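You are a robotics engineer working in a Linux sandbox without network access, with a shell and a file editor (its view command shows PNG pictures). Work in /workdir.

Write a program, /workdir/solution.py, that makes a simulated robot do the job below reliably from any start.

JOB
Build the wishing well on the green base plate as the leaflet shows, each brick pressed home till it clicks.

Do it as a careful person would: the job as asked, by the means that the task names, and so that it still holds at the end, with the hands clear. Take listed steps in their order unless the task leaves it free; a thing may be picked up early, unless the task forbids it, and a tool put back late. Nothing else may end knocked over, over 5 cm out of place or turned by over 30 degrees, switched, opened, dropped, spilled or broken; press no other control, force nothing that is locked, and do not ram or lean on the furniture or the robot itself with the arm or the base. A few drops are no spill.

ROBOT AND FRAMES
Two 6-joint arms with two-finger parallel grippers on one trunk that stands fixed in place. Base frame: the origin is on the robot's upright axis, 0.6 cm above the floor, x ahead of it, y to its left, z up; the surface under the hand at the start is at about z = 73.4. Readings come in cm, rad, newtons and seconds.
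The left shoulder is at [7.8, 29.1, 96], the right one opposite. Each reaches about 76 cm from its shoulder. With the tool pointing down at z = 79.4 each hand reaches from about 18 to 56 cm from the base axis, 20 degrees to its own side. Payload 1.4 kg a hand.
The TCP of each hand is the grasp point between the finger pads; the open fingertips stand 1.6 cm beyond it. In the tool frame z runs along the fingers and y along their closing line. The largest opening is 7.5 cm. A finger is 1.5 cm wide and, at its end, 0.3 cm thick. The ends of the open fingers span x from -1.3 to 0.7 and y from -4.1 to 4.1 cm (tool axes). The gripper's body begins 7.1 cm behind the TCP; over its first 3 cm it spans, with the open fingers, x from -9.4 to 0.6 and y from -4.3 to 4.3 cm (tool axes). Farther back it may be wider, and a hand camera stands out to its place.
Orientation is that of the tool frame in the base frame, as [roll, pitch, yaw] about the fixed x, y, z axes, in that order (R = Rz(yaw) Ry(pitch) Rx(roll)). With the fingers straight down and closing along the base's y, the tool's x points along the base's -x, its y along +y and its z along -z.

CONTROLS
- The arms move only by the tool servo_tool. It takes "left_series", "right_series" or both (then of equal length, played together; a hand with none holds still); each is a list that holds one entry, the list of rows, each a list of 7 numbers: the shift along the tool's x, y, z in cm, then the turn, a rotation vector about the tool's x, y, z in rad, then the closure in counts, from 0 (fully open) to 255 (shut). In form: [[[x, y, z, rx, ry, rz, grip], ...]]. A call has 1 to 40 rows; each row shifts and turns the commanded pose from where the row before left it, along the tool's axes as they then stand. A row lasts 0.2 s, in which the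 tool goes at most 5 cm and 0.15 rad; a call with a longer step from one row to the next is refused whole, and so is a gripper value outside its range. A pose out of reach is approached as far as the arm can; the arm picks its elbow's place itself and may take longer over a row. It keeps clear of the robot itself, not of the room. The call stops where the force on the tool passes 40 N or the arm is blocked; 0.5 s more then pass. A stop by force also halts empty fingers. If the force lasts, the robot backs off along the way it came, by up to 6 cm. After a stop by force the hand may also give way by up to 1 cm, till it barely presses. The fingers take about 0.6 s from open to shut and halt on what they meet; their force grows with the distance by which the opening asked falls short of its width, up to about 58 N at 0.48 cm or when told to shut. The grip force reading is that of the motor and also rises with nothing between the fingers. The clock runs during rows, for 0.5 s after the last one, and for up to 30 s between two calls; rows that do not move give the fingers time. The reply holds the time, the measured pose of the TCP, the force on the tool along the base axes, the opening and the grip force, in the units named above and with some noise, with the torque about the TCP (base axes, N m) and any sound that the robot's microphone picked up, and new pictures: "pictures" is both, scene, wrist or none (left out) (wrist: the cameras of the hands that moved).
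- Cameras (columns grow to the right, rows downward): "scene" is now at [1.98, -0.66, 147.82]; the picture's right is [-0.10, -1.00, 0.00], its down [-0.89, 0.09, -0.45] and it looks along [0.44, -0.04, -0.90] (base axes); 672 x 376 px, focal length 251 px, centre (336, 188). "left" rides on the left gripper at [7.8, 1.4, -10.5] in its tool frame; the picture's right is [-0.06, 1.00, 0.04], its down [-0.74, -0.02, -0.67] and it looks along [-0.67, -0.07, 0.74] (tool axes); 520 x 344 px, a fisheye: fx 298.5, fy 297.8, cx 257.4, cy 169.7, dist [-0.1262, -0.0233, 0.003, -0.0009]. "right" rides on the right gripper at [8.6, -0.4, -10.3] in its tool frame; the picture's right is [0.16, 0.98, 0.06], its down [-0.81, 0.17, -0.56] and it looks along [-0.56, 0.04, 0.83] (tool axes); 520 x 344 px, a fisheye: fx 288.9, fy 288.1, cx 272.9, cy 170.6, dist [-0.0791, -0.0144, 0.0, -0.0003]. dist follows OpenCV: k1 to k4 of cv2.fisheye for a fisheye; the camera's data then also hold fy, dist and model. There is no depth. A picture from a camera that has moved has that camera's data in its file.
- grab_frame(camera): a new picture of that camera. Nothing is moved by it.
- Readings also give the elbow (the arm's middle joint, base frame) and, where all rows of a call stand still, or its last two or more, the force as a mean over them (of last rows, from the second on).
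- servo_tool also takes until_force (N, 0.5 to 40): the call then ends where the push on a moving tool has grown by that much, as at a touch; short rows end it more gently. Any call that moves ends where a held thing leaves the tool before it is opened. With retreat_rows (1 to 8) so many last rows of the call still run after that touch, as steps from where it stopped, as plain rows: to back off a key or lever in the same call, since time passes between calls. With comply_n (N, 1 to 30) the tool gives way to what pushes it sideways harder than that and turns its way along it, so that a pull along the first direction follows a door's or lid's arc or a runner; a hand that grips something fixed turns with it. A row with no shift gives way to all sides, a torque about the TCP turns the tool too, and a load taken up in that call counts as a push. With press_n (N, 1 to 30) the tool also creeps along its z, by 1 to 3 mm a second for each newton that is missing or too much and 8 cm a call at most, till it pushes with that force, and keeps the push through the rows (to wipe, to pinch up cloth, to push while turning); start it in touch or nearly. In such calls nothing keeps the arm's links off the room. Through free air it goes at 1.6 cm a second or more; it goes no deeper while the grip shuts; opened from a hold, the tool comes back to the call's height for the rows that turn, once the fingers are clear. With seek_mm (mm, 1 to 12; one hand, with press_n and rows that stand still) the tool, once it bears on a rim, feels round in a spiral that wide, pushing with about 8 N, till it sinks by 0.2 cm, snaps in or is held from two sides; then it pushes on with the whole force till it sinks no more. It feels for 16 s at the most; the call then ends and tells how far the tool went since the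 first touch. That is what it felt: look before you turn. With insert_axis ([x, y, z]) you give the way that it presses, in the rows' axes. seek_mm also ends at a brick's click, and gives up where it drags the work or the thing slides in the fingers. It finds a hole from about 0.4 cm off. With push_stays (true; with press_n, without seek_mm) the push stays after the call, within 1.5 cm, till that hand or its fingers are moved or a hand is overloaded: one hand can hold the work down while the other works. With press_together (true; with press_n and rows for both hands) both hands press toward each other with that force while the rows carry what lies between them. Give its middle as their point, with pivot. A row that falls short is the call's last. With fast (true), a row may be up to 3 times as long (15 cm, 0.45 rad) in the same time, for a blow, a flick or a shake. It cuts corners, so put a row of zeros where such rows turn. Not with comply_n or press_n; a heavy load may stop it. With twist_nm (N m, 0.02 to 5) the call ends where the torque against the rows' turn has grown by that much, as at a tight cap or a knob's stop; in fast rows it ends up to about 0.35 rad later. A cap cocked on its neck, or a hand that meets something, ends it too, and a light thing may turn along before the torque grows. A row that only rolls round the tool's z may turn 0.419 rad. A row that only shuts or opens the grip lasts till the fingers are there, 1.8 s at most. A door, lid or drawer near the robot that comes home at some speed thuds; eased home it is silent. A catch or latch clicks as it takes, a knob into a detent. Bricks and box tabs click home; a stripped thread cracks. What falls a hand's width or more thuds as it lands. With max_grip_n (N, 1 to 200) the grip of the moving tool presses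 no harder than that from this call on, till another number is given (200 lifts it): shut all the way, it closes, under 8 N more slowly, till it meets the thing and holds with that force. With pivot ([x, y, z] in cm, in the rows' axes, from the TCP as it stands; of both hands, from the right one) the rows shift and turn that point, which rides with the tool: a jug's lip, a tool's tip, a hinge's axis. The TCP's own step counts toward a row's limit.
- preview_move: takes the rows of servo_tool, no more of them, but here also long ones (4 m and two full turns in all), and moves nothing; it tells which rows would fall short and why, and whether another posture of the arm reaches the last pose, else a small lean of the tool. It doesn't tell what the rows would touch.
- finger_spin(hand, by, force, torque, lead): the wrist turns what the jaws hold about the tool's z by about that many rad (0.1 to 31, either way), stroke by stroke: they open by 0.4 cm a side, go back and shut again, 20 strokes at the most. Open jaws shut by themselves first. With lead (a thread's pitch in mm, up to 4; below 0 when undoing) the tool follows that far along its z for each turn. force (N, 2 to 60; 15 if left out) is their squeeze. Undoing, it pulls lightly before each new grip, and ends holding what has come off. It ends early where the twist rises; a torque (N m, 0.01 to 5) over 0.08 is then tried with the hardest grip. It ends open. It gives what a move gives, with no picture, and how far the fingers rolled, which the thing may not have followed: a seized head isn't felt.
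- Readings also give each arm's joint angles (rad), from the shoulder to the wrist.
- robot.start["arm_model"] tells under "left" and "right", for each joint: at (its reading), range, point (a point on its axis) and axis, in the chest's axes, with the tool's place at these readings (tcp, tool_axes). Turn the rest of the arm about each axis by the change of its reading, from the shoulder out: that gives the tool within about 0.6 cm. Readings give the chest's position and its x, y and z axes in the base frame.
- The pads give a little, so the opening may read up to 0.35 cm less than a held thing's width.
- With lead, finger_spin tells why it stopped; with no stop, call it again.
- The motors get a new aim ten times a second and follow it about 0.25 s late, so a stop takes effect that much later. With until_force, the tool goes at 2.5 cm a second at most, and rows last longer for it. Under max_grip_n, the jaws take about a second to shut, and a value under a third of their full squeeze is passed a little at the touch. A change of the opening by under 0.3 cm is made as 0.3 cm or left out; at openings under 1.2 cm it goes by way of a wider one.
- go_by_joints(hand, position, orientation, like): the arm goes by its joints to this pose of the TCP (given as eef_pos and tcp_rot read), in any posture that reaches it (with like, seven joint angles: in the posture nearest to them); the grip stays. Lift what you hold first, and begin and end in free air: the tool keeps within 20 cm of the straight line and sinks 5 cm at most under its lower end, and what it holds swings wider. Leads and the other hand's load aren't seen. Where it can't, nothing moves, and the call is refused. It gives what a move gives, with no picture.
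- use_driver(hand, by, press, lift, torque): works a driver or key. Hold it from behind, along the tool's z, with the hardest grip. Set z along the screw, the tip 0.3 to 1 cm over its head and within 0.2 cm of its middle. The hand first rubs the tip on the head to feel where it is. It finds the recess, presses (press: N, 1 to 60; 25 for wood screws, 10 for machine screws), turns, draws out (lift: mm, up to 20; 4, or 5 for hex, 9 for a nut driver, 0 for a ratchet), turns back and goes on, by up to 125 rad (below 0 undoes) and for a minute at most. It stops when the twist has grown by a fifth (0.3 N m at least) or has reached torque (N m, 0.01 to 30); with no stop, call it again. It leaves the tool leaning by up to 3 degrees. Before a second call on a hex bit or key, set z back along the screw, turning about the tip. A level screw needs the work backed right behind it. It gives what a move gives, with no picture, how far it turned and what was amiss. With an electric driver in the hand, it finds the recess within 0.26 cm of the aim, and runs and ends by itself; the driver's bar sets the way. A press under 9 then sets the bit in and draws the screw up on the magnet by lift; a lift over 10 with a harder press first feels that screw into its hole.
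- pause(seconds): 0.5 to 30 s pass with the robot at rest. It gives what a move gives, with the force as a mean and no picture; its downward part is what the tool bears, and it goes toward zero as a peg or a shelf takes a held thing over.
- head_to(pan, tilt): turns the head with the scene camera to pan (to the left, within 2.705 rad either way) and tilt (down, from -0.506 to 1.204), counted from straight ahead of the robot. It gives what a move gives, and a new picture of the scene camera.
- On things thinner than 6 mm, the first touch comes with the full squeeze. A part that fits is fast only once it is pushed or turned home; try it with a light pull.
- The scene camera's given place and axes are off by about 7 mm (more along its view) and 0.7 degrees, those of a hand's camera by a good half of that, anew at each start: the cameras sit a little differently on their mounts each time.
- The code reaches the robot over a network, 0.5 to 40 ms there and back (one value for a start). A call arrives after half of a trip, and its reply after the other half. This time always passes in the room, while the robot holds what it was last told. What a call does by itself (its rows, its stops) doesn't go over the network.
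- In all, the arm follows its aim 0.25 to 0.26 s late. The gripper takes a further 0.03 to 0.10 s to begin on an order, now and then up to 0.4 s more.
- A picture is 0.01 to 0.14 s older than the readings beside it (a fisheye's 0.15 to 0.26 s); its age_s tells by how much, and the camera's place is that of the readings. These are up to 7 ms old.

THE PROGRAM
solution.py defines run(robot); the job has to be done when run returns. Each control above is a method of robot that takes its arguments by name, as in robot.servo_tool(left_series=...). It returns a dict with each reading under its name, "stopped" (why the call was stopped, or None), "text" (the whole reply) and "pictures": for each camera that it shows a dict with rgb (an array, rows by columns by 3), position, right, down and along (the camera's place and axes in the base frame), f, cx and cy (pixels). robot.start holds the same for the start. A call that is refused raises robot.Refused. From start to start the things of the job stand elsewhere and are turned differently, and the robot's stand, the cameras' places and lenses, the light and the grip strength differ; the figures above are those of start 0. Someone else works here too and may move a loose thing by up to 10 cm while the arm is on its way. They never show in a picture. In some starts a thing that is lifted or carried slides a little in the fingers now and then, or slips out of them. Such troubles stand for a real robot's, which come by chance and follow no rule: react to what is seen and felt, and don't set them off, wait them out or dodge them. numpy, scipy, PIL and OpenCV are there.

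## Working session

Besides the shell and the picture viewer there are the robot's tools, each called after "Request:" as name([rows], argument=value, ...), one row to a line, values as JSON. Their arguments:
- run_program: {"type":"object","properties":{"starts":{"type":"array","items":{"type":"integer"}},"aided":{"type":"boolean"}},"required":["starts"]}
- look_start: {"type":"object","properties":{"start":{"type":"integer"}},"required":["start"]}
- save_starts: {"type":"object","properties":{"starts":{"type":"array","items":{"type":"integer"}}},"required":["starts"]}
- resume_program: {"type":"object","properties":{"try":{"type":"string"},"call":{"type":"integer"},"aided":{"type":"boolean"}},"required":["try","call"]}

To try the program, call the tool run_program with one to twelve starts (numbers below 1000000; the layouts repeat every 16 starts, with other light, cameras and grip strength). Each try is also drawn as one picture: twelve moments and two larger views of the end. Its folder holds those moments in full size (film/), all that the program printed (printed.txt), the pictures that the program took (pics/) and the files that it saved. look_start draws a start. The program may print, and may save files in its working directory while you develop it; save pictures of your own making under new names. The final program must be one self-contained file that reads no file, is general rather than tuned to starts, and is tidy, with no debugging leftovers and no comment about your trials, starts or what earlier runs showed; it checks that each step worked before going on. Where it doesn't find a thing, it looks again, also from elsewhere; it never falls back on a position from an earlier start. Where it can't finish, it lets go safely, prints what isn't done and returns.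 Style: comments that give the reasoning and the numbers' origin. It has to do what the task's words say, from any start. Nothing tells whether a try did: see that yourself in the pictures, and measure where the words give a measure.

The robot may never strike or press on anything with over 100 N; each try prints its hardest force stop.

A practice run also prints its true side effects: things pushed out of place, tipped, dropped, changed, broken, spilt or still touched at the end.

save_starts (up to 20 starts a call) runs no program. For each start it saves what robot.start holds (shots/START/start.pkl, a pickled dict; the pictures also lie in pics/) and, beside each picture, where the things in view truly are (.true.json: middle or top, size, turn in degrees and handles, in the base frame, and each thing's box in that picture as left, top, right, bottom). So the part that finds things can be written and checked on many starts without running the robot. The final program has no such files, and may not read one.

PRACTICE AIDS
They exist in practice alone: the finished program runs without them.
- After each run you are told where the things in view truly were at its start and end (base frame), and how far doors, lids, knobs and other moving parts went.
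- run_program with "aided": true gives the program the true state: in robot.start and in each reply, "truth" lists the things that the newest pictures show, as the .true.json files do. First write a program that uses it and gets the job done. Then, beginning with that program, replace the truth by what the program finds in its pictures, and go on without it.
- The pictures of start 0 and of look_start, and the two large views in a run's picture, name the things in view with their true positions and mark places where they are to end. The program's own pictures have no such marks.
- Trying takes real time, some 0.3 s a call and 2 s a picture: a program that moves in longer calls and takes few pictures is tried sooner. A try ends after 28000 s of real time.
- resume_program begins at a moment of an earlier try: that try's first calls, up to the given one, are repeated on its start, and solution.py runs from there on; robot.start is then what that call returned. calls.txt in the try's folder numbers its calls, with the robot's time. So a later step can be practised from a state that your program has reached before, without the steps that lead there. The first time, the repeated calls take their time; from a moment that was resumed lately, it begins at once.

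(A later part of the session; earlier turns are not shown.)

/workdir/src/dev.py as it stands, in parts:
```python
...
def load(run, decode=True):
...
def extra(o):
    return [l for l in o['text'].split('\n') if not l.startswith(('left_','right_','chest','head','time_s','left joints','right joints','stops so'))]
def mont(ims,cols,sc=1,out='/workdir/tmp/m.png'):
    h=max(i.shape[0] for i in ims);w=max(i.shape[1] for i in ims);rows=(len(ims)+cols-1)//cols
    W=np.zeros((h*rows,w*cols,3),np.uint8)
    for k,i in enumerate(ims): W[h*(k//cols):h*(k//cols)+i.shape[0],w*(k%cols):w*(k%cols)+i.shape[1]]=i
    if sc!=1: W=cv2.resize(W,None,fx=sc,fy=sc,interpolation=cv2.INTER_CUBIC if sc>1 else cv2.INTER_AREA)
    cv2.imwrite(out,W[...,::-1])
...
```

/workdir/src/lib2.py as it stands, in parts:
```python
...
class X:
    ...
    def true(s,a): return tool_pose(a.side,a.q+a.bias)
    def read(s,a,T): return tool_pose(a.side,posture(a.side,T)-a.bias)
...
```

```bash
cd /workdir && cat src/dev.py tmp/e2.py tmp/e3.py tmp/sv.py tmp/col.py tmp/br.py tmp/reach.py tmp/pl.py
```

```text
import pickle, numpy as np, cv2, glob, sys
np.set_printoptions(precision=2,suppress=True,linewidth=200)
def load(run, decode=True):
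    if isinstance(run,int) or str(run).isdigit(): run=glob.glob(f'/workdir/runs/{int(run):03d}_*')[0]
    f=open(run+'/log.pkl','rb'); L=[]
    while True:
        try: e=pickle.load(f)
        except Exception: break
        if decode:
            for p in e[3].get('pictures',{}).values(): p['rgb']=cv2.imdecode(p['rgb'],1)
        L.append(e)
    return L
def extra(o):
    return [l for l in o['text'].split('\n') if not l.startswith(('left_','right_','chest','head','time_s','left joints','right joints','stops so'))]
def mont(ims,cols,sc=1,out='/workdir/tmp/m.png'):
    h=max(i.shape[0] for i in ims);w=max(i.shape[1] for i in ims);rows=(len(ims)+cols-1)//cols
    W=np.zeros((h*rows,w*cols,3),np.uint8)
    for k,i in enumerate(ims): W[h*(k//cols):h*(k//cols)+i.shape[0],w*(k%cols):w*(k%cols)+i.shape[1]]=i
    if sc!=1: W=cv2.resize(W,None,fx=sc,fy=sc,interpolation=cv2.INTER_CUBIC if sc>1 else cv2.INTER_AREA)
    cv2.imwrite(out,W[...,::-1])
import time
def use(*names):
    for n in names: exec(compile(open(glob.glob(f'/workdir/src/{n}_*.py')[0]).read(),glob.glob(f'/workdir/src/{n}_*.py')[0],'exec'),globals())
def tool(o,h): return pose(Rotation.from_euler('xyz',o[h+'_tcp_rot']).as_matrix(),o[h+'_eef_pos'])
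def overlay(view,parts,crop=None,Z=3,size=None):
    """zoomed picture with thin model edges; rotated by 180 for hand cameras"""
    import copy
    if crop is None: lo,hi=view.window(parts[:1],1,15)
    else: lo,hi=np.array(crop[:2]),np.array(crop[2:])
    if size is not None:
        c=(lo+hi)//2; size=np.array(size); lo=np.clip(c-size//2,0,np.array(view.lens.size)-size); hi=lo+size
    L=copy.copy(view.lens); L.tables={}; L.focal=L.focal*Z; L.centre=(L.centre-lo+.5)*Z-.5; L.size=tuple((hi-lo)*Z)
    r,c=np.mgrid[:L.size[1],:L.size[0]]; L.tables[1]=(np.float32(L.rays(np.stack([c,r],-1))),None)
    im=cv2.resize(view.rgb[lo[1]:hi[1],lo[0]:hi[0]],None,fx=Z,fy=Z,interpolation=cv2.INTER_CUBIC)
    if parts:
        lab=Drawing(L,1,(0,0,*L.size),parts).label
        e=np.zeros(lab.shape,bool); e[1:]|=lab[1:]!=lab[:-1]; e[:,1:]|=lab[:,1:]!=lab[:,:-1]
        im[e]=im[e]*.4+np.array([255,40,40])*.6
    return im[::-1,::-1].copy() if view.lens.size[0]<600 else im
def kind_of(name):
    for k,K in (('green',BASE),('tile',TILE),('grey two-by-six',LONG),('grey',GREY),('white',WHITE),('pink',PINK),('brown',BEAM),('sloped',SLOPE),('purple',PURPLE),('yellow',YELLOW)):
        if k in name: return K
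def true_pose(t): return pose(rot_z(t['yaw']*DEG),[*t['centre'][:2],t['centre'][2]-kind_of(t['name']).top/2])
def scat(x,y,c=None,W=380,H=280,title=''):
    x=np.asarray(x,float);y=np.asarray(y,float)
    im=np.full((H,W,3),255,np.uint8); x0,x1,y0,y1=min(x.min(),0),max(x.max(),0),min(y.min(),0),max(y.max(),0)
    X=lambda v:int(20+(v-x0)/(x1-x0+1e-9)*(W-40)); Y=lambda v:int(H-20-(v-y0)/(y1-y0+1e-9)*(H-50))
    cv2.line(im,(X(0),0),(X(0),H),(200,200,200));cv2.line(im,(0,Y(0)),(W,Y(0)),(200,200,200))
    cols=[(220,0,0),(0,150,0),(0,0,230),(200,150,0),(160,0,200),(0,170,170),(0,0,0),(128,128,128)]
    for i in range(len(x)): cv2.circle(im,(X(x[i]),Y(y[i])),2,cols[int(c[i])%8] if c is not None else (0,0,0),-1)
    cv2.putText(im,'%s x %.3g..%.3g y %.3g..%.3g'%(title,x0,x1,y0,y1),(4,14),0,.42,(0,0,0)); return im
def scenes():
    """(name, picture, truth) of scene pictures with parked arms, then of the starts"""
    import json; out=[]
    for run in sorted(glob.glob('/workdir/runs/007_*'))+['/workdir/runs/010_start%d'%s for s in(0,3,8)]:
        L=load(run,False); o=[o for n,c,k,o in L if c=='head_to'][0]; p=o['pictures']['scene']; p['rgb']=cv2.imdecode(p['rgb'],1)
        T=list(o['truth']); T+=[t for e in L for t in e[3].get('truth',[]) if 'yellow' in t['name']][:1]
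        out.append((run[-7:],p,T))
    for s in range(16):
        out.append((str(s),pickle.load(open(f'/workdir/shots/{s}/start.pkl','rb'))['pictures']['scene'],json.load(open(f'/workdir/shots/{s}/pics/000_scene.true.json'))['things']))
    return out
def run(robot):
    x=X(robot); mode=int(round(x.P[0,3]*10))
    k={387:0,422:1}.get(mode,2)
    offs=[[0,0,0,0,0,0],[.1,.1,0,0,0,0],[.25,0,0,0,0,0]]
    for i,(K,tip,goal) in enumerate([(GREY,.8,seat(2,0,1)),(PINK,.8,seat(-2,0,1)),(TILE,.3,seat(0,2,1))]):
        a=x.pick(K,tip,goal)
        if a is None: continue
        x.align(offs[(k+i)%3] if K is not TILE else offs[0])
        a.line(shift(0,0,-.8)@a.aim,step=.2,still=2,pictures='wrist'); x.look('touch')
        for F in (5,10,16,23,32):
            o=x.push([0,0,-F],still=2,pictures='wrist'); x.look('F%d'%F)
            if 'click' in o['text']: break
        x.leave()
def run(robot):
    x=X(robot); mode=int(round(x.P[0,3]*10)); rs=np.random.RandomState(mode)
    def look(tag,touch=False):
        a=x.a; v=x.view(a); K=x.K; X0=a.CT@x.H
        Xw=x.well(a,v,moved(X0,alone(K))); P=inv(v.W)@Xw; dP=offset(x.P,P); x.P=P; S=Xw@x.S
        if touch:
            pr=lambda X:np.r_[offset(X0,X)/np.r_[.3,.3,.3,.02,.02,.05],(offset(S,X)[2]-.42)/.003]
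        else: pr=lambda X:np.r_[offset(X0,X)/np.r_[.3,.3,.003,.004,.004,.05]]
        Xh,g=v.fit(alone(K),X0,pr,v.hand+moved(Xw,x.parts)); x.H=inv(a.CT)@Xh
        e=offset(S,Xh); log('  %3d %-6s'%(robot.n,tag),fmt(e),'Fz %.1f'%a.F[2],'dP',(dP[:2]*10).round(1),*extra(a.o)); return e
    def aim(T,F):
        a=x.a; r=(x.true(a)@x.H)[:3,3]-x.true(a)[:3,3]; f=np.array(F,float)
        return tool_pose(a.side,posture(a.side,T)+jacobian(a.side,a.q+a.bias).T@np.r_[f,np.cross(r,f)]/KP)
    def touch(off):
        a=x.a; a.fine(x.target(off+np.eye(6)[2]*.8)); a.fine(x.target(off+np.eye(6)[2]*.55)); a.fine(x.target(off+np.eye(6)[2]*.4)); lag=a.lag.copy()
        a.line(shift(0,0,-.6)@a.aim,step=.2,still=2,pictures='wrist')
    if mode==422:
        for K,goal,mm in ((GREY,seat(2,0,1),4),(GREY,seat(-2,0,1),9)):
            a=x.pick(K,.8,goal)
            if not a: a=x.pick(WHITE,.8,goal)
            x.align([.15,.1,0,0,0,0]); touch(np.r_[.15,.1,0,0,0,0]); look('touch',True)
            a.send([],still=4,press_n=25,seek_mm=mm,pictures='wrist'); x.look('seek'); log(a.o['text'])
            a.send([a.aim@shift(0,0,-.3)],until_force=.5); log(a.o['stopped']); x.leave()
        return
    a=x.pick(LONG if mode==330 else GREY,.8,seat(0,0,1)); x.align([.25,0,0,0,0,0]); touch(np.r_[.25,0,0,0,0,0]); look('touch',True)
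    N={387:3,399:4.5}.get(mode,3.5)
    for t in range(6):
        ang=rs.uniform(0,6.28); touch(np.r_[.17*np.cos(ang),.17*np.sin(ang),0,0,0,0]); e=look('touch')
        R=(x.P@x.S)[:3,:3]; d=-R@np.r_[e[:2],0]; u=d/norm(d); T0=a.T.copy(); tr=[]
        for Fl in np.arange(0,3.6,.5):
            a.line(aim(shift(*d)@T0,u*Fl-[0,0,N]),step=.2); m=(a.T-T0)[:3,3]*10; tr.append('%.1f:(%.1f %.1f %.1f)'%(Fl,m@u,m@np.cross(UP,u),m[2]))
            if m@u>norm(d)*10+2: break
        log('     ',*tr); a.line(aim(a.T,[0,0,-N]),step=.3,still=2,pictures='wrist'); look('slid')
    x.leave()
exec(open('src/dev.py').read()); use('p1','p2','p3','p4','p5')
ims=[];S=scenes();out=[]
for name,p,T in S:
    t0=time.time()
    v=View(p,Lens(p)); v.camera=v.stated; P0=true_pose([t for t in T if 'green' in t['name']][0])
    P=(green_squares(v,P0[2,3])+[P0])[0]; tray=Tray(v,P)
    hid=cv2.dilate(np.uint8(Drawing(v.lens,1,(0,0,*v.lens.size),moved(inv(v.camera)@P,alone(BASE))).part>=0),np.ones((5,5)))>0
    bl=list(blobs(v,tray,hid)); im=table_map(v,tray.frame,1.0); px=lambda a,c:(int((c+62)*4),int((a+34)*4))
    cv2.rectangle(im,px(tray.near,tray.right),px(tray.far,tray.left),(255,0,0))
    for B,l,pix,s in bl: cv2.circle(im,px(*apply(inv(tray.frame),B[:3,3])[:2]),22 if l else 10,(0,0,255) if s>.2 else (0,200,200) if s>.1 else (255,255,0))
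    miss=[];d=[]
    for t in T:
        K=kind_of(t['name'])
        if K is BASE: continue
        b=min([b for b in bl if b[1]==(K.half[0]>2)],key=lambda b:norm(b[0][:2,3]-P[:2,3]+P0[:2,3]-t['centre'][:2])); e=norm(b[0][:2,3]-P[:2,3]+P0[:2,3]-t['centre'][:2])
        if e>1.5 or b[1]!=(K.half[0]>2): miss.append((K.name,round(e,1),round(b[1],1)))
        else: d.append(e); out.append((K.colour,b[2],b[3]))
    if len(name)>2: print(name,(P-P0)[:2,3],'tray %.1f x %.1f'%(tray.far-tray.near,tray.left-tray.right),len(bl),'weakest %.2f'%min(o[2] for o in out[-len(d):]),'max err %.1f'%max(d),miss,'%.1fs'%(time.time()-t0))
    ims.append(im[::-1,::-1])
pickle.dump(out,open('tmp/scol.pkl','wb'))
mont(ims[1:7],3)
exec(open('src/dev.py').read()); use('p1','p2','p3')
def feat(p):
    t=np.log(np.float32(p)+12)@OPPONENT.T; c=np.hypot(t[:,1],t[:,2]); m=np.median(t,0); u=m[1:]/norm(m[1:]); k=t[:,1:]@u
    return np.r_[np.percentile(t[:,0],25),t[k>=np.percentile(k,60)][:,1:].mean(0)]
out=pickle.load(open('tmp/scol.pkl','rb'))
def show(F):
    for c,f in F.items():
        f=np.array(f); print(c,len(f),'L',np.percentile(f[:,0],[5,50,95]),'hue',np.percentile(np.degrees(np.arctan2(f[:,2],f[:,1])),[5,50,95]).round(),'chroma',np.percentile(np.hypot(f[:,1],f[:,2]),[5,50,95]))
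F={}
for c,p,s in out: F.setdefault(c,[]).append(feat(p))
show(F); F={}
fits=pickle.load(open('tmp/fits.pkl','rb')); KK={k.name:k for _,k,_ in LEAFLET}
for run in sorted(glob.glob('runs/007_*')):
    L=load(run); lens={}
    for r,h,n,name,X,*_ in fits:
        if r!=run: continue
        p=L[n][3]['pictures'][h]; l=lens.setdefault(h,Lens(p)); m=ndimage.binary_erosion(Drawing(l,1,(0,0,*l.size),moved(X,alone(KK[name]))).part>=0,iterations=2)
        F.setdefault(KK[name].colour,[]).append(feat(p['rgb'][m]))
show(F)
exec(open('src/dev.py').read()); use('p1','p2','p3','p4')
B=pickle.load(open('tmp/bias.pkl','rb')); ims={};fits=[]
for run in sorted(glob.glob('runs/007_*')):
    L=load(run)
    for h,s in(('left',1),('right',-1)):
        os_=[(n,o) for n,_,k,o in L[5:] if h in o['pictures']][4:]
        lens=Lens(os_[0][1]['pictures'][h]); b,CT=B[run,h]
        for n,o in os_:
            T=tool_pose(s,posture(s,tool(o,h))+b)
            if T[2,3]>92: break
            ts=[t for t in o['truth'] if kind_of(t['name']) not in (None,BASE)]
            t=min(ts,key=lambda t:norm(apply(inv(T),t['centre'])[:2])); K=kind_of(t['name'])
            if norm(apply(inv(T),t['centre'])[:2])>3: continue
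            v=View(o['pictures'][h],lens); w=o[h+'_opening']; oth=moved(CT,finger_parts(w))+[(PALM,CT,'palm')]
            best=[]
            for k in range(4 if K is SLOPE else 1):
                X0=CT@inv(T)@true_pose(t)@pose(rot_z(k*np.pi/2)); pr=near_to(X0,np.r_[1,1,.5,.012,.012,.1])
                X1=v.search(alone(K),[X0],14,oth)[0][1]
                X,g=v.fit(alone(K),X1,pr,oth); best.append((g,k,X,X0))
            g,k,X,X0=max(best,key=lambda e:e[0]); d=offset(X0,X)
            dw=(T@inv(CT)@X)[:3,3]-true_pose(t)[:3,3]
            fits.append((run,h,n,K.name,X,X0,dw,np.degrees(d[3:]),g,k))
            ims.setdefault(K.name,[]).append(overlay(v,moved(X,alone(K)),None,3,(84,84)))
pickle.dump(fits,open('tmp/fits.pkl','wb'))
for name in ims:
    F=[f for f in fits if f[3]==name]; a=np.array([np.r_[f[6],f[7]] for f in F])
    print(name,len(F),'mean',a.mean(0),'sd',a.std(0),'gain',np.percentile([f[8] for f in F],[0,50]),[f[9] for f in F] if 'slope' in name else '')
mont([i for name in ims for i in ims[name][1:(4 if 'slope' in name else 3)]][:18],6)
exec(open('src/dev.py').read()); use('p1','p2','p3','p4')
import json
for s in range(16):
    T=json.load(open(glob.glob(f'shots/{s}/pics/*scene.true.json')[0])); T=T if isinstance(T,list) else T.get('things',T); out=[]
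    for t in T:
        K=kind_of(t['name'])
        if K in(None,BASE): continue
        B=true_pose(t); best=[]
        for side in(1,-1):
            d=B[:2,3]-arm_base(side)[:2]
            if norm(d)>72: continue
            yaws=np.arange(0,6.28,np.pi/(6 if K.form=='round' else 2 if K.period<2 else 1))
            for lean in (0,5,-5,10,-10,15,-15,20,-20,30,-30):
                for y in yaws:
                    for phi in range(0,60,5):
                        G=pose(rot_z(y)@rot_y(-phi*DEG)@rot_x(lean*DEG)@DOWN,[0,0,.9])@shift(0,0,-1.6)
                        if leeway(posture(side,B@G))>.04 and leeway(posture(side,shift(0,0,2)@B@G))>.0: best.append((abs(lean)*2+phi+5*max(0,phi-30),phi,lean,round(norm(d)))); break
                if best and min(best)[0]<=20: break
        b=min(best) if best else (999,)
        if b[0]>20: out.append((K.name.split()[1],b[1:]))
    print(s,out)
exec(open('src/dev.py').read()); use('p1','p2','p3')
cal=pickle.load(open('tmp/cal.pkl','rb'))
def green(v):
    a=np.float32(cv2.GaussianBlur(v.rgb,(0,0),0.8))
    m=np.uint8((a[...,1]-a[...,0]>10+0.1*a[...,1])&(a[...,1]>a[...,2]))
    m=cv2.morphologyEx(m,cv2.MORPH_CLOSE,np.ones((5,5)))
    return ndimage.binary_fill_holes(m)
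ims=[];obs=[]
for run in sorted(glob.glob('runs/007_*')):
    L=load(run)
    for h in('left','right'):
        os_=[(n,o) for n,_,k,o in L[5:] if h in o['pictures']][:4]
        lens=Lens(os_[0][1]['pictures'][h]); print(run,h); CT=cal[run,h]
        for n,o in os_:
            t0=time.time()
            v=View(o['pictures'][h],lens); w=o[h+'_opening']; T=tool(o,h)
            P=true_pose([t for t in o['truth'] if 'green' in t['name']][0])
            oth=moved(CT,finger_parts(w))+[(PALM,CT,'palm')]
            X0=CT@inv(T)@P; pr=near_to(X0,np.r_[1,1,.7,.07,.07,.1])
            X1,sh=v.fit_outline(alone(BASE),X0,green(v),pr,oth); X2,g=v.fit(alone(BASE),X1,pr,oth)
            Tt=P@inv(X2)@CT
            print('  ',n,Tt[:3,3]-T[:3,3],np.degrees(rotvec(Tt[:3,:3]@T[:3,:3].T)),'tool',np.degrees(offset(T,Tt)[3:]),'sh %.2f g %d'%(sh,g),offset(X1,X2)[:3],'%.1fs'%(time.time()-t0))
            obs.append((run,h,n,o[h+'_joint angles'],T,X2,P,v.information))
            if len(ims)<40: ims.append(overlay(v,moved(X2,alone(BASE))+oth,(0,0,520,344),1))
pickle.dump(obs,open('tmp/plobs.pkl','wb'))
mont(ims[::3],4,.75)
```

View /workdir/start0/pics/000_scene.png

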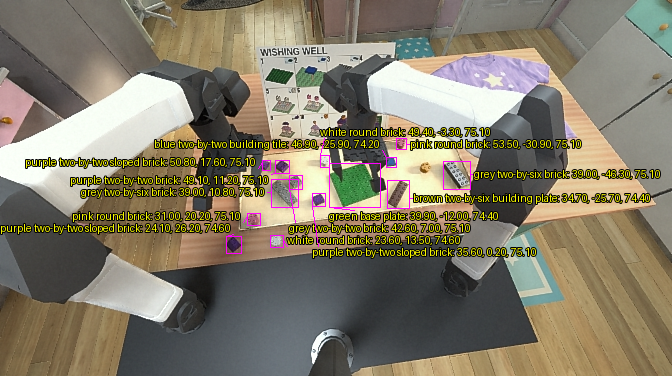

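```bash
cd /workdir && cat runs/010_start0/exp.txt | head -40; echo; cat runs/009_start0/exp.txt | head -60; ls runs/009_start0/pics | head -60 | tr '\n' ' '; cat runs/009_start0/calls.txt | tail -5
```

```text
fingers left 0.889795918367347 164.57012023925782 [ -1.9   3.0  -0.4 mm |  0.3 -0.6  0.1]
fingers right 0.7923728813559322 108.88516845703126 [ -1.2  -0.8  -9.8 mm |  0.2 -0.3  0.1]
 see grey 2x2 brick right [ -0.5 -10.0   5.3 mm |  0.0  0.3  1.3] 6.913720321655273
 see grey 2x2 brick right [  4.0  -6.6   5.6 mm | -0.2  0.1  4.5] 9.615646743774413
 grasp [  4.8   2.3  -3.6 mm |  0.6 -1.0 -0.0]
 opening 0.0
   20 hover    [  3.1  -0.1  16.8 mm | -0.6  0.7  1.7] inhand [ -1.0   0.2  -3.1 mm | -0.4  0.1  2.0] z 79.27 F [0. 0. 1.] P [ 40.14 -11.9   74.07] 1.00 630 56 
   21 near     [  4.8  -0.3   6.3 mm |  1.4 -0.7  0.3] inhand [  0.8  -0.1   0.2 mm |  1.3 -0.3  0.4] z 78.22 F [-1. -0. -0.] P [ 40.17 -11.89  74.11] 1.00 679 68 
   22 near     [  1.3   0.3   2.0 mm |  0.8 -0.6 -1.6] inhand [ -1.0   0.1  -2.7 mm |  0.8 -0.2 -1.5] z 78.05 F [ 2.  1. -1.] P [ 40.21 -12.02  74.1 ] 1.00 693 64 
   23 near     [  1.3   0.2   3.2 mm |  0.4  0.7  0.4] inhand [ -0.5   0.0  -3.0 mm |  0.3  0.7  0.5] z 78.46 F [ 1.  1. -0.] P [ 40.2  -12.01  74.08] 1.00 692 64 
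   24 near     [  4.0   0.6   7.4 mm |  0.4  0.3 -0.7] inhand [  1.2   0.1   0.7 mm |  0.4  0.4 -0.5] z 78.81 F [-1. -1. -0.] P [ 40.16 -11.99  74.06] 1.00 656 62 
   28 touch  [  0.7   0.1   4.2 mm | -0.1  0.9 -2.1] Fz 0.8 dP [ 0.2 -0.4]
   32 touch  [ -2.1   0.5  -1.0 mm | -0.2  0.5  0.1] Fz -0.1 dP [0.7 0.1]
      0.0:(1.9 2.4 -7.4) 0.5:(7.8 4.5 -9.4)
   35 slid   [  5.7   1.4 -12.7 mm |  0.3 -0.8  0.8] Fz 3.2 dP [-0.2  0.1]
   39 touch  [  1.9  -0.0  -3.6 mm |  0.1 -0.2 -0.2] Fz 0.9 dP [-0.1  0.1]
      0.0:(1.1 -1.6 -7.7) 0.5:(4.7 -1.2 -9.1)
   42 slid   [ -1.7  -0.1 -16.8 mm |  0.1  0.7  1.5] Fz 1.6 dP [-2.6 -0.1]
   46 touch  [ -1.0  -0.1   1.5 mm |  0.0  0.4 -0.3] Fz 0.5 dP [-1.   1.5]
      0.0:(2.1 2.2 -6.8) 0.5:(5.6 3.0 -8.9)
   49 slid   [  5.0   4.3 -12.5 mm |  0.6 -0.7  3.7] Fz 1.9 dP [0.4 0.3]
   53 touch  [  0.6   1.8  -1.9 mm |  0.0  0.2  0.5] Fz 0.5 dP [-0.1 -0.2]
      0.0:(-1.4 0.7 -7.3) 0.5:(0.8 0.9 -9.6) 1.0:(3.2 -1.4 -7.6) 1.5:(4.7 -0.7 -10.3)
   58 slid   [ -1.9  -2.9 -16.7 mm | -0.7  0.8 -0.7] Fz 1.6 dP [-0.6  0.2]
   62 touch  [ -3.0  -0.8  -1.2 mm | -0.1  0.3  1.1] Fz 0.6 dP [-2.6  2.8]
      0.0:(6.1 2.4 -8.2)
   64 slid   [  2.3   2.8 -12.6 mm |  0.4  0.0 -0.3] Fz 3.0 dP [-0.8  0.1]
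   68 touch  [  0.1  -0.0   0.6 mm |  0.0  0.2  2.0] Fz 0.6 dP [1.7 0.4]
      0.0:(-0.1 -4.3 -7.4) 0.5:(1.1 -4.0 -8.4) 1.0:(5.3 -3.0 -8.4)
   72 slid   [ -4.1   5.6 -12.7 mm |  0.5  1.2  1.3] Fz 1.8 dP [-1.5 -0.1]

fingers left 0.889344262295082 161.64391479492187 [ -1.8   2.8  -0.2 mm |  0.4 -0.6  0.3]
fingers right 0.8151260504201681 106.27071685791016 [ -1.3  -0.7  -9.5 mm |  0.1 -0.3  0.1]
 see grey 2x2 brick right [ -4.3  -7.6   2.5 mm |  0.0 -0.2  0.4] 44.90378265380859
 see grey 2x2 brick right [  1.9  -2.1   0.5 mm |  0.0  0.2  0.4] 59.793574523925784
 grasp [ -0.5  -1.2  -2.0 mm | -0.1  0.3  0.2]
 opening 3.06
   20 hover    [  0.7   0.6  23.8 mm |  0.0 -0.4  0.2] inhand [ -0.4   0.1   3.0 mm |  0.2 -0.7  0.6] z 79.20 F [-0. -0.  1.] P [ 39.98 -11.87  74.01] 1.00 594 114 
   21 near     [  2.5   0.9   4.9 mm |  0.3  0.1 -0.2] inhand [ -0.0   0.1   0.1 mm |  0.2  0.3 -0.3] z 77.30 F [ 1. -1.  6.] P [ 39.97 -11.83  74.03] 0.99 704 103 
   22 near     [  1.9   0.2   5.5 mm |  0.3  0.3  0.1] inhand [ -0.1  -0.0  -0.1 mm |  0.1  0.1  0.0] z 77.37 F [ 0. -0.  0.] P [ 39.98 -11.86  74.03] 0.99 720 101 
   23 touch    [  0.1  -0.2   5.0 mm |  0.1  0.6  0.2] inhand [  0.0  -0.0   0.1 mm | -0.0  0.0  0.1] z 77.29 F [-1. -1.  2.] P [ 39.96 -11.81  74.03] 0.99 719 98 
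   24 F5       [  0.4   0.2   3.7 mm |  0.1  0.4  0.1] inhand [ -0.1  -0.1  -0.2 mm | -0.2 -0.0 -0.0] z 77.16 F [-2. -1.  4.] P [ 40.02 -11.86  74.01] 0.99 728 98 
   25 F10      [  0.4   0.2   3.5 mm |  0.1  0.4 -0.0] inhand [ -0.0   0.0  -0.0 mm |  0.0 -0.0 -0.1] z 77.11 F [-2. -1. 10.] P [ 40.01 -11.87  73.98] 0.99 728 99 
   26 F16      [  0.5   0.2   0.8 mm |  0.2  0.3  0.2] inhand [  0.2  -0.0   0.3 mm | -0.0  0.0  0.3] z 76.79 F [-1. -1. 14.] P [ 39.96 -11.9   73.97] 0.99 744 103 heard: click 
 see pink round brick right [ -5.8 -11.2   6.9 mm |  0.4  0.3 -0.3] 56.5948486328125
 see pink round brick right [  2.8  -1.2  -2.1 mm |  0.5  0.1  0.5] 68.24037628173828
 grasp [ -5.4  -0.8   1.1 mm | -0.0  0.7 -0.0]
 opening 3.06
   39 hover    [ -4.6   0.7  20.6 mm |  0.2 -0.1 -0.6] inhand [ -1.9   0.1  -0.5 mm |  0.3 -0.7 -0.2] z 78.91 F [0. 0. 1.] P [ 39.98 -11.85  73.97] 1.00 601 93 
   40 near     [ -4.3   0.2   7.9 mm |  0.7  0.4  0.0] inhand [  0.3   0.2   0.6 mm |  0.3  0.4  0.2] z 77.52 F [-3. -1.  1.] P [ 39.9  -11.87  73.95] 1.00 697 90 
   41 near     [ -0.4   0.5   3.2 mm |  0.3  0.1  0.1] inhand [ -0.4   0.1  -0.3 mm |  0.1  0.4 -0.7] z 77.20 F [1. 0. 1.] P [ 39.92 -11.86  74.04] 1.00 675 86 
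   42 touch    [ -0.5   0.5   3.0 mm |  0.4  0.4 -0.2] inhand [  0.0   0.0   0.1 mm |  0.1  0.2 -0.1] z 77.11 F [ 0. -0.  4.] P [ 39.89 -11.86  73.99] 1.00 676 85 
   43 F5       [ -0.5   0.6   2.8 mm |  0.5  0.6 -0.2] inhand [ -0.0   0.0   0.0 mm |  0.1  0.2  0.1] z 77.08 F [-0. -0.  4.] P [ 39.87 -11.84  73.98] 1.00 687 85 
   44 F10      [ -0.5   0.5   2.5 mm |  0.3  1.0 -0.1] inhand [  0.0  -0.1   0.2 mm | -0.1  0.3  0.2] z 77.02 F [ 0. -0.  9.] P [ 39.87 -11.84  73.95] 1.00 666 82 
   45 F16      [  0.2   0.4   0.2 mm |  0.2  0.3 -0.1] inhand [  0.6  -0.1   0.4 mm | -0.2 -0.6  0.2] z 76.70 F [-2. -1. 14.] P [ 39.83 -11.85  73.91] 1.00 672 81 heard: click, pop 
 see blue tile right [  3.4  -4.1   0.0 mm |  0.1  0.0  0.2] 94.48992919921875
 see blue tile right [  1.2  -0.4   0.7 mm |  0.1  0.0  0.1] 114.37832641601562
 grasp [ -0.2  -3.1   0.6 mm | -0.5  0.0  0.2]
 opening 3.09
   58 hover    [  1.5  -0.9  22.9 mm |  0.4 -0.2  0.5] inhand [ -0.1   1.6   1.4 mm |  0.4 -0.0  0.6] z 78.48 F [-0. -0.  1.] P [ 39.77 -11.89  73.91] 1.00 527 95 
   59 near     [  1.6  -0.7  19.9 mm |  0.2 -0.3  0.1] inhand [  0.0   0.0  -0.0 mm | -0.1 -0.1  0.0] z 78.14 F [ 1. -1. 12.] P [ 39.84 -11.96  73.88] 1.00 539 94 
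   60 near     [  1.5  -0.5  18.0 mm | -4.9 -1.9 -0.7] inhand [ -0.1  -0.2   0.4 mm | -4.9 -1.2 -0.8] z 77.87 F [ 0. -0. 15.] P [ 39.87 -11.97  73.85] 1.00 525 94 
   61 near     [  1.3  -0.9  19.7 mm |  0.4 -0.9  0.3] inhand [  0.1  -0.2  -0.1 mm | -0.4 -0.3  0.2] z 78.18 F [-1. -1. 13.] P [ 39.82 -11.94  73.9 ] 1.00 544 90 
   62 near     [  1.3  -0.7  18.4 mm | -3.9 -2.0  0.4] inhand [  0.0  -0.1   0.5 mm | -4.3 -1.1  0.2] z 77.95 F [ 2.  0. 21.] P [ 39.85 -11.89  73.86] 1.00 541 96 
   63 touch    [  1.3  -0.9  17.9 mm | -5.7 -2.8  0.8] inhand [  0.1  -0.1  -0.0 mm | -1.8 -0.9  0.4] z 77.90 F [ 0. -1. 24.] P [ 39.82 -11.88  73.86] 1.00 564 101 
   64 F5       [  1.4  -0.8  17.9 mm | -6.0 -3.2  0.9] inhand [  0.1   0.0   0.0 mm | -0.3 -0.3  0.1] z 77.99 F [ 1. -0.  5.] P [ 39.86 -11.82  73.95] 1.00 560 96 
   65 F10      [  1.4  -0.8  17.9 mm | -6.0 -3.2  0.9] inhand [ -0.0   0.0   0.0 mm | -0.0  0.0  0.0] z 77.96 F [-3. -1.  9.] P [ 39.89 -11.88  73.92] 1.00 570 98 
   66 F16      [  1.3  -0.9  17.9 mm | -6.0 -3.1  0.9] inhand [ -0.0  -0.0  -0.0 mm | -0.1  0.0 -0.1] z 77.93 F [-3. -2. 15.] P [ 39.9  -11.93  73.89] 1.00 560 97 
   67 F23      [  1.2  -0.9  17.7 mm | -6.2 -3.1  0.8] inhand [ -0.1  -0.0  -0.1 mm | -0.1  0.1 -0.1] z 77.87 F [-2. -1. 22.] P [ 39.89 -11.94  73.84] 1.00 553 96 
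   68 F32      [  1.1  -0.9  17.4 mm | -6.8 -3.4  0.7] inhand [ -0.1   0.0   0.1 mm | -0.7  0.3 -0.1] z 77.72 F [-2. -2. 31.] P [ 39.81 -11.89  73.72] 1.00 553 98 
000_left.json 000_left.png 000_right.json 000_right.png 000_scene.json 000_scene.png 004_scene.json 004_scene.png 005_left.json 005_left.png 007_left.json 007_left.png 008_left.json 008_left.png 012_right.json 012_right.png 013_right.json 013_right.png 015_right.json 015_right.png 018_scene.json 018_scene.png 019_right.json 019_right.png 020_right.json 020_right.png 028_right.json 028_right.png 029_right.json 029_right.png 031_right.json 031_right.png 032_right.json 032_right.png 033_right.json 033_right.png 035_right.json 035_right.png 036_right.json 036_right.png 040_right.json 040_right.png 043_scene.json 043_scene.png 044_right.json 044_right.png 045_right.json 045_right.png 053_right.json 053_right.png 054_right.json 054_right.png 055_right.json 055_right.png 056_right.json 056_right.png 058_right.json 058_right.png 059_right.json 059_right.png 68 151.7 s servo_tool
69 154.6 s servo_tool
70 155.5 s servo_tool
71 157.8 s servo_tool
72 161.4 s servo_tool
```

```bash
cd /workdir && cat > tmp/a.py <<'E'
exec(open('src/dev.py').read())
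fs=['009_start0/pics/019_right','009_start0/pics/031_right','009_start0/pics/044_right','009_start0/pics/005_left']
mont([cv2.imread('runs/%s.png'%f)[...,::-1] for f in fs],2)
E
python tmp/a.py; python - <<'E'
exec(open('/workdir/src/dev.py').read())
L=load('/workdir/runs/009_start0',False)
print(L[26][3]['text']); print({k:v for k,v in L[26][3].items() if k not in('text','pictures','truth')}); print({k:v for k,v in L[26][3]['pictures']['right'].items() if k!='rgb'})
E
cat runs/010_start8/exp.txt | head -30;  cat runs/010_start3/exp.txt | head -24
```

```text
time_s: 75.4
left_eef_pos: [12.12, 51.47, 94.99]
left_tcp_rot: [3.137, 0.002, -1.854]
left_contact_force: [0.5, 1.5, 0.0]
left_mean force: [0.7, 1.18, 0.65]
left_torque: [0.0, 0.04, -0.02]
left_opening: 5.1
left_grasp_force: 0.0
left_joint angles: [-1.29, -0.012, 0.0, 1.957, 1.196, 1.576, -0.002]
left_elbow: [6.5, 31.59, 122.4]
right_eef_pos: [38.96, -9.27, 76.79]
right_tcp_rot: [-3.131, -0.042, -2.934]
right_contact_force: [-0.8, -1.0, 13.5]
right_mean force: [-0.61, -0.86, 14.14]
right_torque: [0.03, -0.02, 0.03]
right_opening: 3.06
right_grasp_force: 57.8
right_joint angles: [0.525, 0.869, 0.0, 1.456, 0.859, 1.567, 0.316]
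right_elbow: [25.21, -18.91, 113.0]
right joints allow a turn about the tool's z of: [1.745, -2.443]
chest position: [-0.01, 0.0, 95.98]
chest axes: [[1.0, 0.0, 0.0002], [0.0, 1.0, 0.0], [-0.0002, 0.0, 1.0]]
head pan, tilt: [-0.099, 1.051]
heard: click
{'stopped': None, 'time_s': 75.4, 'left_eef_pos': [12.12, 51.47, 94.99], 'left_tcp_rot': [3.137, 0.002, -1.854], 'left_contact_force': [0.5, 1.5, 0.0], 'left_mean force': [0.7, 1.18, 0.65], 'left_torque': [0.0, 0.04, -0.02], 'left_opening': 5.1, 'left_grasp_force': 0.0, 'left_joint angles': [-1.29, -0.012, 0.0, 1.957, 1.196, 1.576, -0.002], 'left_elbow': [6.5, 31.59, 122.4], 'right_eef_pos': [38.96, -9.27, 76.79], 'right_tcp_rot': [-3.131, -0.042, -2.934], 'right_contact_force': [-0.8, -1.0, 13.5], 'right_mean force': [-0.61, -0.86, 14.14], 'right_torque': [0.03, -0.02, 0.03], 'right_opening': 3.06, 'right_grasp_force': 57.8, 'right_joint angles': [0.525, 0.869, 0.0, 1.456, 0.859, 1.567, 0.316], 'right_elbow': [25.21, -18.91, 113.0], "right joints allow a turn about the tool's z of": [1.745, -2.443], 'chest position': [-0.01, 0.0, 95.98], 'chest axes': [[1.0, 0.0, 0.0002], [0.0, 1.0, 0.0], [-0.0002, 0.0, 1.0]], 'head pan, tilt': [-0.099, 1.051], 'heard': 'click'}
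{'position': array([ 31.11, -11.19,  87.52]), 'right': array([-0.37,  0.93, -0.06]), 'down': array([0.78, 0.34, 0.52]), 'along': array([ 0.51,  0.14, -0.85]), 'f': 288.9, 'cx': 272.9, 'cy': 170.6, 'fy': 288.1, 'dist': array([-0.08, -0.01,  0.  , -0.  ]), 'model': 'fisheye', 'age_s': 0.245}
fingers left 0.8894230769230769 128.31441650390624 [ -9.4  -4.3   1.6 mm |  0.7 -0.4  0.2]
fingers right 0.9515570934256056 123.46969604492188 [  8.9  -2.1  -4.3 mm |  0.4  0.2  0.1]
 see grey 2x2 brick left [ -2.1  -6.2   0.7 mm | -0.1  0.1 -0.5] 53.887420654296875
 see grey 2x2 brick left [ -1.7  -0.1  -1.3 mm |  0.8 -0.1 -0.1] 50.6125244140625
 grasp [ -1.0   1.5  -0.4 mm |  0.3 -0.1  0.2]
 opening 3.04
   20 hover    [  5.4   2.2  20.7 mm | -0.9  0.3  0.7] inhand [  0.2   0.5   1.7 mm | -0.1 -0.3  0.8] z 80.23 F [-0.  0.  0.] P [38.78  4.59 75.37] 0.99 417 64 
   21 near     [  1.9   2.1   5.0 mm | -0.3  0.0 -0.8] inhand [ -0.1   0.3   0.3 mm | -0.1  0.1 -0.5] z 78.68 F [-2.  2.  1.] P [38.81  4.49 75.46] 0.98 495 54 
   22 near     [  0.3   0.1   5.5 mm | -0.4  0.3 -0.4] inhand [ -0.1  -0.1  -0.1 mm | -0.1  0.2 -0.0] z 78.73 F [-1.  1. -0.] P [38.92  4.62 75.45] 0.98 486 54 
   23 near     [  3.2  -0.4   5.8 mm |  0.0 -0.1 -0.1] inhand [ -0.0  -0.2  -0.3 mm |  0.0  0.2  0.0] z 78.80 F [-2.  0. -0.] P [38.95  4.65 75.45] 0.99 481 57 
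   24 near     [  2.7  -0.7   6.1 mm |  0.3  0.0  0.2] inhand [  0.1   0.2   0.1 mm |  0.4 -0.0  0.0] z 78.81 F [ 2. -1. -1.] P [38.88  4.57 75.45] 0.99 492 57 
   28 touch  [  2.4  -1.2   4.2 mm | -0.6  0.5 -0.2] Fz 2.1 dP [ 0.2 -0.7]
   32 touch  [ -0.9  -1.6   4.1 mm |  0.0  0.1 -0.0] Fz 3.2 dP [-0.7  0.5]
      0.0:(0.0 0.0 0.0) 0.5:(1.1 -0.8 -0.2) 1.0:(4.4 -0.5 -0.4)
   36 slid   [ -0.2   0.0   3.2 mm |  0.4 -0.3 -0.6] Fz 2.1 dP [2.  1.5]
   40 touch  [ -0.2  -0.0   3.3 mm | -0.0 -0.3 -0.6] Fz 2.1 dP [1.7 2.2]
      0.0:(0.1 -0.0 0.1) 0.5:(0.3 0.1 0.1) 1.0:(1.1 -0.3 0.1) 1.5:(2.5 0.0 0.4)
   45 slid   [ -0.2  -0.0   3.2 mm | -0.0 -0.4 -0.7] Fz 1.8 dP [1.4 0.3]
   49 touch  [ -0.2  -0.1   3.1 mm |  0.3 -0.6 -0.5] Fz 3.6 dP [1.9 1.4]
      0.0:(0.3 -0.2 0.0) 0.5:(1.4 -0.8 -0.2) 1.0:(1.7 -0.7 -0.3) 1.5:(3.0 -0.2 -0.2)
   54 slid   [ -0.2  -0.1   3.1 mm |  0.1 -0.7 -0.4] Fz 3.4 dP [0.9 0.8]
   58 touch  [ -0.2  -0.1   3.1 mm | -0.3 -0.2 -0.4] Fz 1.6 dP [-1.3 -1.2]
      0.0:(-0.7 0.5 0.2) 0.5:(1.1 -0.4 0.0) 1.0:(1.3 -0.8 0.3) 1.5:(1.6 0.3 -0.2) 2.0:(3.0 -0.4 0.1)
   64 slid   [ -0.2  -0.1   3.1 mm | -0.3 -0.4 -0.4] Fz 2.3 dP [1.6 0.8]
   68 touch  [ -0.1  -0.2   3.1 mm | -0.4  0.2 -0.3] Fz 1.8 dP [-2.5  1.1]
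      0.0:(-0.0 0.1 0.0) 0.5:(0.5 -0.2 0.1) 1.0:(1.3 -0.9 0.3) 1.5:(4.4 0.8 0.6)
   73 slid   [ -0.1  -0.1   3.2 mm |  0.3 -0.3 -0.3] Fz 2.4 dP [2.2 3.1]
   77 touch  [ -0.2  -0.1   3.3 mm |  0.2 -0.2 -0.4] Fz 2.4 dP [ 0.6 -1.9]
      0.0:(-0.4 0.7 0.1) 0.5:(0.9 -0.9 0.4) 1.0:(1.3 -0.6 0.2) 1.5:(1.4 0.0 0.3) 2.0:(6.1 0.7 0.4)
   83 slid   [ -0.2  -0.1   3.3 mm |  0.4 -1.1 -0.4] Fz 3.1 dP [4.8 2.2]
fingers left 0.9008264462809917 102.87799987792968 [ -4.5  -2.0   0.9 mm |  0.2  0.2 -0.4]
fingers right 0.984 122.83656616210938 [  2.5  -3.5  -4.1 mm |  0.4 -0.2  0.4]
 see grey 2x6 brick right [ -2.3   0.7   1.5 mm | -0.6 -0.0 -0.2] 128.83738708496094
 see grey 2x6 brick right [ -2.1   0.2  -0.6 mm | -0.6  0.3 -0.2] 147.177978515625
 grasp [  0.8   0.7  -0.8 mm |  0.2 -0.1  0.2]
 opening 3.08
   21 hover    [  0.2   1.1  20.9 mm |  1.3  0.1 -0.5] inhand [  0.6   0.4   0.4 mm |  1.2 -0.3  0.1] z 79.75 F [0. 0. 1.] P [ 32.99 -20.17  74.88] 1.00 444 181 
   22 near     [  2.2  -0.8   7.2 mm |  0.4  0.1  0.1] inhand [ -0.0  -0.0  -0.0 mm | -0.2  0.0 -0.0] z 78.37 F [-0.  1.  0.] P [ 33.07 -20.26  74.87] 1.00 480 183 
   23 near     [  3.5  -0.5   5.8 mm |  0.2 -0.1  0.1] inhand [  0.0   0.0   0.0 mm |  0.1 -0.0  0.0] z 78.25 F [-0.  0. -0.] P [ 33.05 -20.28  74.89] 1.00 479 176 
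   24 near     [  3.1  -0.1   6.2 mm | -0.1 -0.1  0.1] inhand [  0.0  -0.0   0.0 mm | -0.0 -0.0 -0.0] z 78.30 F [-0. -0. -1.] P [ 33.05 -20.29  74.91] 1.00 487 185 
   28 touch  [  1.4   0.1   4.2 mm | -0.6 -0.1 -0.0] Fz 5.6 dP [ 0.5 -0.3]
   32 touch  [ -2.0   1.2   4.4 mm |  0.0 -0.1  0.1] Fz 3.7 dP [-0.7  1.3]
      0.0:(0.5 -0.3 0.2) 0.5:(1.1 -0.5 0.2) 1.0:(3.7 0.4 -0.4) 1.5:(4.7 -0.1 -0.3)
   37 slid   [  0.3   0.0   3.6 mm | -0.0 -0.3 -0.0] Fz 3.0 dP [-1.   1.1]
   41 touch  [  0.3   0.0   3.6 mm |  0.1 -0.1  0.0] Fz 5.3 dP [ 0.3 -1.8]
      0.0:(-0.0 0.1 0.2) 0.5:(0.3 0.1 0.2) 1.0:(0.7 0.9 0.1) 1.5:(0.9 0.2 0.3) 2.0:(0.9 0.8 -0.1) 2.5:(2.0 -0.4 0.3) 3.0:(4.1 -0.1 0.3)
   49 slid   [  0.3   0.0   3.7 mm | -0.0  0.4 -0.0] Fz 3.0 dP [3.7 0.5]
   53 touch  [  0.3  -0.0   3.6 mm | -0.0  0.1  0.0] Fz 4.2 dP [0.9 1.3]
      0.0:(0.2 -0.8 0.0) 0.5:(0.3 -0.2 0.3) 1.0:(1.2 0.3 -0.4) 1.5:(1.6 -0.6 -0.3) 2.0:(2.1 -0.8 -0.3) 2.5:(3.0 0.1 -0.1)
   60 slid   [  0.3  -0.0   3.6 mm | -0.0  0.0  0.0] Fz 3.5 dP [ 2.3 -0.2]
   64 touch  [  0.3  -0.0   3.6 mm | -0.1  0.0  0.0] Fz 4.5 dP [-1.  -0.4]
      0.0:(-0.2 0.6 0.1) 0.5:(0.3 -0.3 0.2) 1.0:(0.6 -0.5 0.2) 1.5:(0.8 -0.5 0.3) 2.0:(0.9 0.1 0.1) 2.5:(1.4 -0.2 0.1) 3.0:(2.8 -0.1 0.3)
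   72 slid   [  0.4  -0.0   3.6 mm | -0.0  0.0  0.0] Fz 3.6 dP [2.3 0.5]
   76 touch  [  0.4   0.0   3.7 mm |  0.1  0.0  0.1] Fz 4.1 dP [0.7 1.5]
```

View /workdir/tmp/m.png

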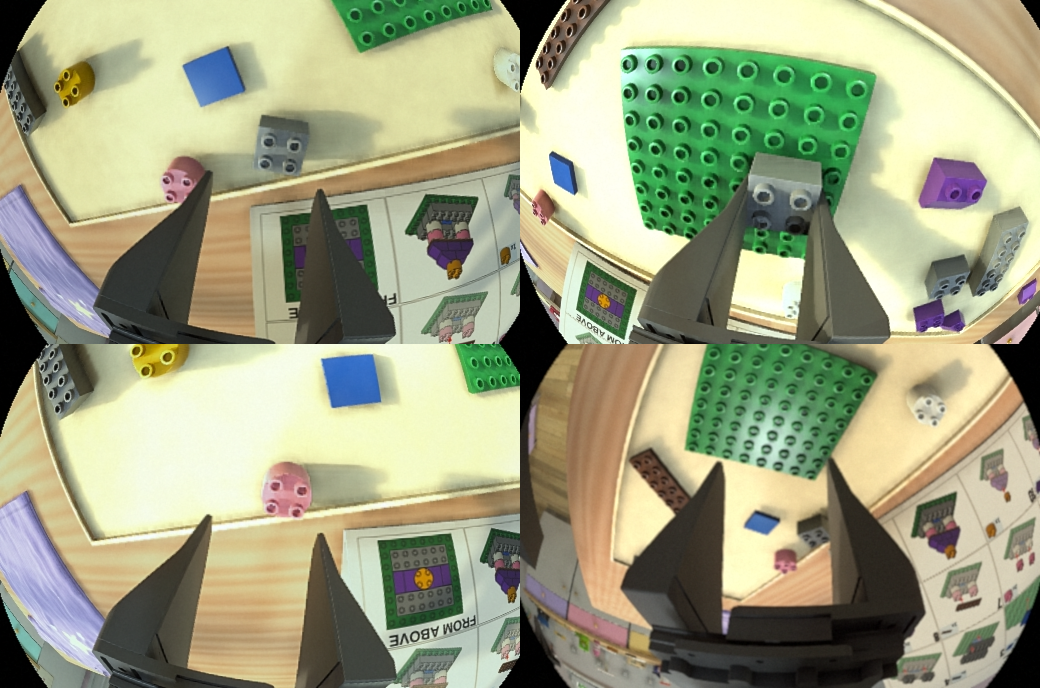

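```bash
cd /workdir && python - <<'E'
exec(open('/workdir/src/dev.py').read())
import json
L=load('/workdir/runs/011_start8',False)
seen=set()
for n,c,k,o in L[1:]:
    t=' | '.join(extra(o))
    if t.strip(' |') and t[:40] not in seen: seen.add(t[:40]); print(n,c,o['stopped'],t[:420])
B=pickle.load(open('tmp/bias.pkl','rb'))
b=[v[0] for v in B.values()]+[v[0] for f in glob.glob('runs/010*/cal.pkl') for v in pickle.load(open(f,'rb')).values()]
print(np.degrees(b).round(1)); print(np.degrees(b).mean(0),np.degrees(b).std(0))
print({tuple(t['size']) for s in range(16) for t in json.load(open(f'shots/{s}/pics/000_scene.true.json'))['things']})
for r in glob.glob('runs/00[2-6]*'):
    for n,c,k,o in load(r,False):
        if c=='grab_frame': print(o.keys()); break
E
```

```text
[[  1.2   1.1  -1.    2.7  -0.5  -1.4]
 [ -0.5  -1.1   0.3   0.4  -0.   -0.9]
 [  0.2  -0.9   1.4  -1.1  -1.1  -2.2]
 [  1.   -1.2   1.6  -1.7  -2.1   0.1]
 [  1.9   0.4  -0.    1.8  -2.7   0.7]
 [ -0.9   0.2  -0.    1.2   0.    0.8]
 [  1.2   1.3  -1.5   3.4  -0.8  -0.5]
 [  0.1  -0.2  -0.    0.9  -1.5  -1.3]
 [  2.    0.9  -1.    2.2  -2.7   0.4]
 [ -0.8   0.9  -1.6   2.1  -0.    0.5]
 [  1.3   0.8  -0.4   2.2  -0.7  -1.9]
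 [ -0.4  -0.8   0.3   0.2  -0.2  -1.4]
 [ -0.2   9.7 -18.3   9.5   0.2  -2.8]
 [ -3.5  -2.7   3.9  -3.8  -0.2   5.1]
 [ -1.7  -3.8   5.7  -6.6   0.6   1.3]
 [  1.4  -2.1   3.7  -3.2  -2.5  -4.9]]
[ 0.14  0.16 -0.43  0.63 -0.89 -0.53] [1.41 2.84 5.03 3.5  1.07 2.12]
{(3.2, 3.2, 2.3), (12.8, 12.8, 1.1), (9.6, 3.2, 1.1), (9.6, 3.2, 2.3), (3.2, 3.2, 0.6)}Traceback (most recent call last):
  File "<stdin>", line 13, in <module>
  File "<string>", line 5, in load
FileNotFoundError: [Errno 2] No such file or directory: 'runs/002_start8/log.pkl'
```

```bash
cd /workdir && python - <<'E'
exec(open('/workdir/src/dev.py').read())
for f in sorted(glob.glob('runs/0[01][09]*/cal.pkl')):
    print(f,[np.degrees(v[0]).round(1) for v in pickle.load(open(f,'rb')).values()])
    L=load(f[:-8],False); print('   ',[(n,t['centre'][:2]) for n,c,k,o in L[:19] for t in o.get('truth',[]) if 'green' in t['name'] and o['pictures']][::3])
E
cat tmp/e4.py; cut -c1-330 runs/011_start8/printed.txt | head -20
```

```text
runs/009_start0/cal.pkl [array([ 0.7,  1. , -1. ,  1.3, -0.3, -3.8]), array([ 0.7, -2.1,  3. , -3.6, -0.2,  1.1])]
    [(0, [39.9, -12.0]), (5, [39.9, -12.0]), (9, [39.9, -12.0]), (13, [39.9, -12.0])]
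runs/009_start27/cal.pkl [array([ 1.9,  0.8, -0.9,  2.1, -2.7,  0.4]), array([-0.9,  0.9, -1.5,  2.1, -0. ,  0.6])]
    [(0, [42.2, 2.6]), (5, [42.2, 2.6]), (9, [42.2, 2.6]), (13, [42.2, 2.6])]
runs/009_start8/cal.pkl [array([-1.7, -3.8,  5.7, -6.7,  0.5,  1.3]), array([ 1.4, -2.1,  3.8, -3.4, -2.5, -4.9])]
    [(0, [38.7, 4.9]), (5, [38.7, 4.9]), (9, [38.7, 4.9]), (13, [38.7, 4.9])]
runs/010_start0/cal.pkl [array([ -0.2,   9.7, -18.3,   9.5,   0.2,  -2.8]), array([-3.5, -2.7,  3.9, -3.8, -0.2,  5.1])]
    [(0, [39.9, -12.0]), (5, [38.8, -9.2]), (9, [38.8, -9.2]), (13, [38.8, -9.2])]
runs/010_start27/cal.pkl [array([ 2. ,  0.9, -1. ,  2.2, -2.7,  0.4]), array([-0.8,  0.9, -1.6,  2.1, -0. ,  0.5])]
    [(0, [42.2, 2.6]), (5, [42.2, 2.6]), (9, [42.2, 2.6]), (13, [42.2, 2.6])]
runs/010_start3/cal.pkl [array([ 1.3,  0.8, -0.4,  2.2, -0.7, -1.9]), array([-0.4, -0.8,  0.3,  0.2, -0.2, -1.4])]
    [(0, [33.0, -20.2]), (5, [33.0, -20.2]), (10, [33.0, -20.2]), (14, [33.0, -20.2])]
runs/010_start8/cal.pkl [array([-1.7, -3.8,  5.7, -6.6,  0.6,  1.3]), array([ 1.4, -2.1,  3.7, -3.2, -2.5, -4.9])]
    [(0, [38.7, 4.9]), (5, [38.7, 4.9]), (9, [38.7, 4.9]), (13, [38.7, 4.9])]
def run(robot):
    a=Arm(robot,'right'); p=np.array([37.,-41]); az=np.arctan2(p[1]+30,p[0]-6)
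    print(np.array(apply(inv(a.T),robot.start['pictures']['right']['position'])))
    for lean,roll in ((0,0),(40,0),(60,0),(75,0),(45,-90),(55,-90),(70,-90),(55,-55),(30,90),(45,90),(60,90)):
        R=rot_z(az)@rot_x(lean*DEG)@rot_z(roll*DEG)@DOWN
        if leeway(posture(-1,pose(R,[*p,90])))<0 or leeway(posture(-1,pose(R,[*p,75])))<0: print('skip',lean,roll); continue
        a.far(pose(R,[*p,90]),g=255); z=87
        while z>73:
            z-=1.3; a.line(pose(R,[*p,z]),step=.8,still=0)
            if a.T[2,3]-z>1.2: break
        print(lean,roll,'z',a.T[2,3],'down in tool',-a.T[2,:3],a.F)
        if (lean,roll) in((70,-90),(75,0)): robot.head_to(pan=-.8,tilt=1.0)
        a.line(pose(R,[*p,90]))
[  8.48  -1.36 -10.49]
0 0 z 76.25 down in tool [-0.  0.  1.] [-2.9  0.3 15.2]
40 0 z 76.35 down in tool [-0.01 -0.67  0.75] [-3.7 -1.9 12. ]
60 0 z 76.26 down in tool [-0.03 -0.88  0.48] [-2.3 -2.5  6.8]
skip 75 0
45 -90 z 77.97 down in tool [-0.71  0.    0.7 ] [-2.3  1.6  8.7]
55 -90 z 79.99 down in tool [-0.83  0.03  0.56] [-3.2  2.4 10.8]
skip 70 -90
55 -55 z 79.43 down in tool [-0.68 -0.46  0.57] [-1.6  1.7  8.1]
30 90 z 76.41 down in tool [ 0.5  -0.    0.86] [-4.7 -0.2 19.6]
45 90 z 76.65 down in tool [0.71 0.   0.7 ] [-2.9 -0.9  7.7]
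skip 60 90
```

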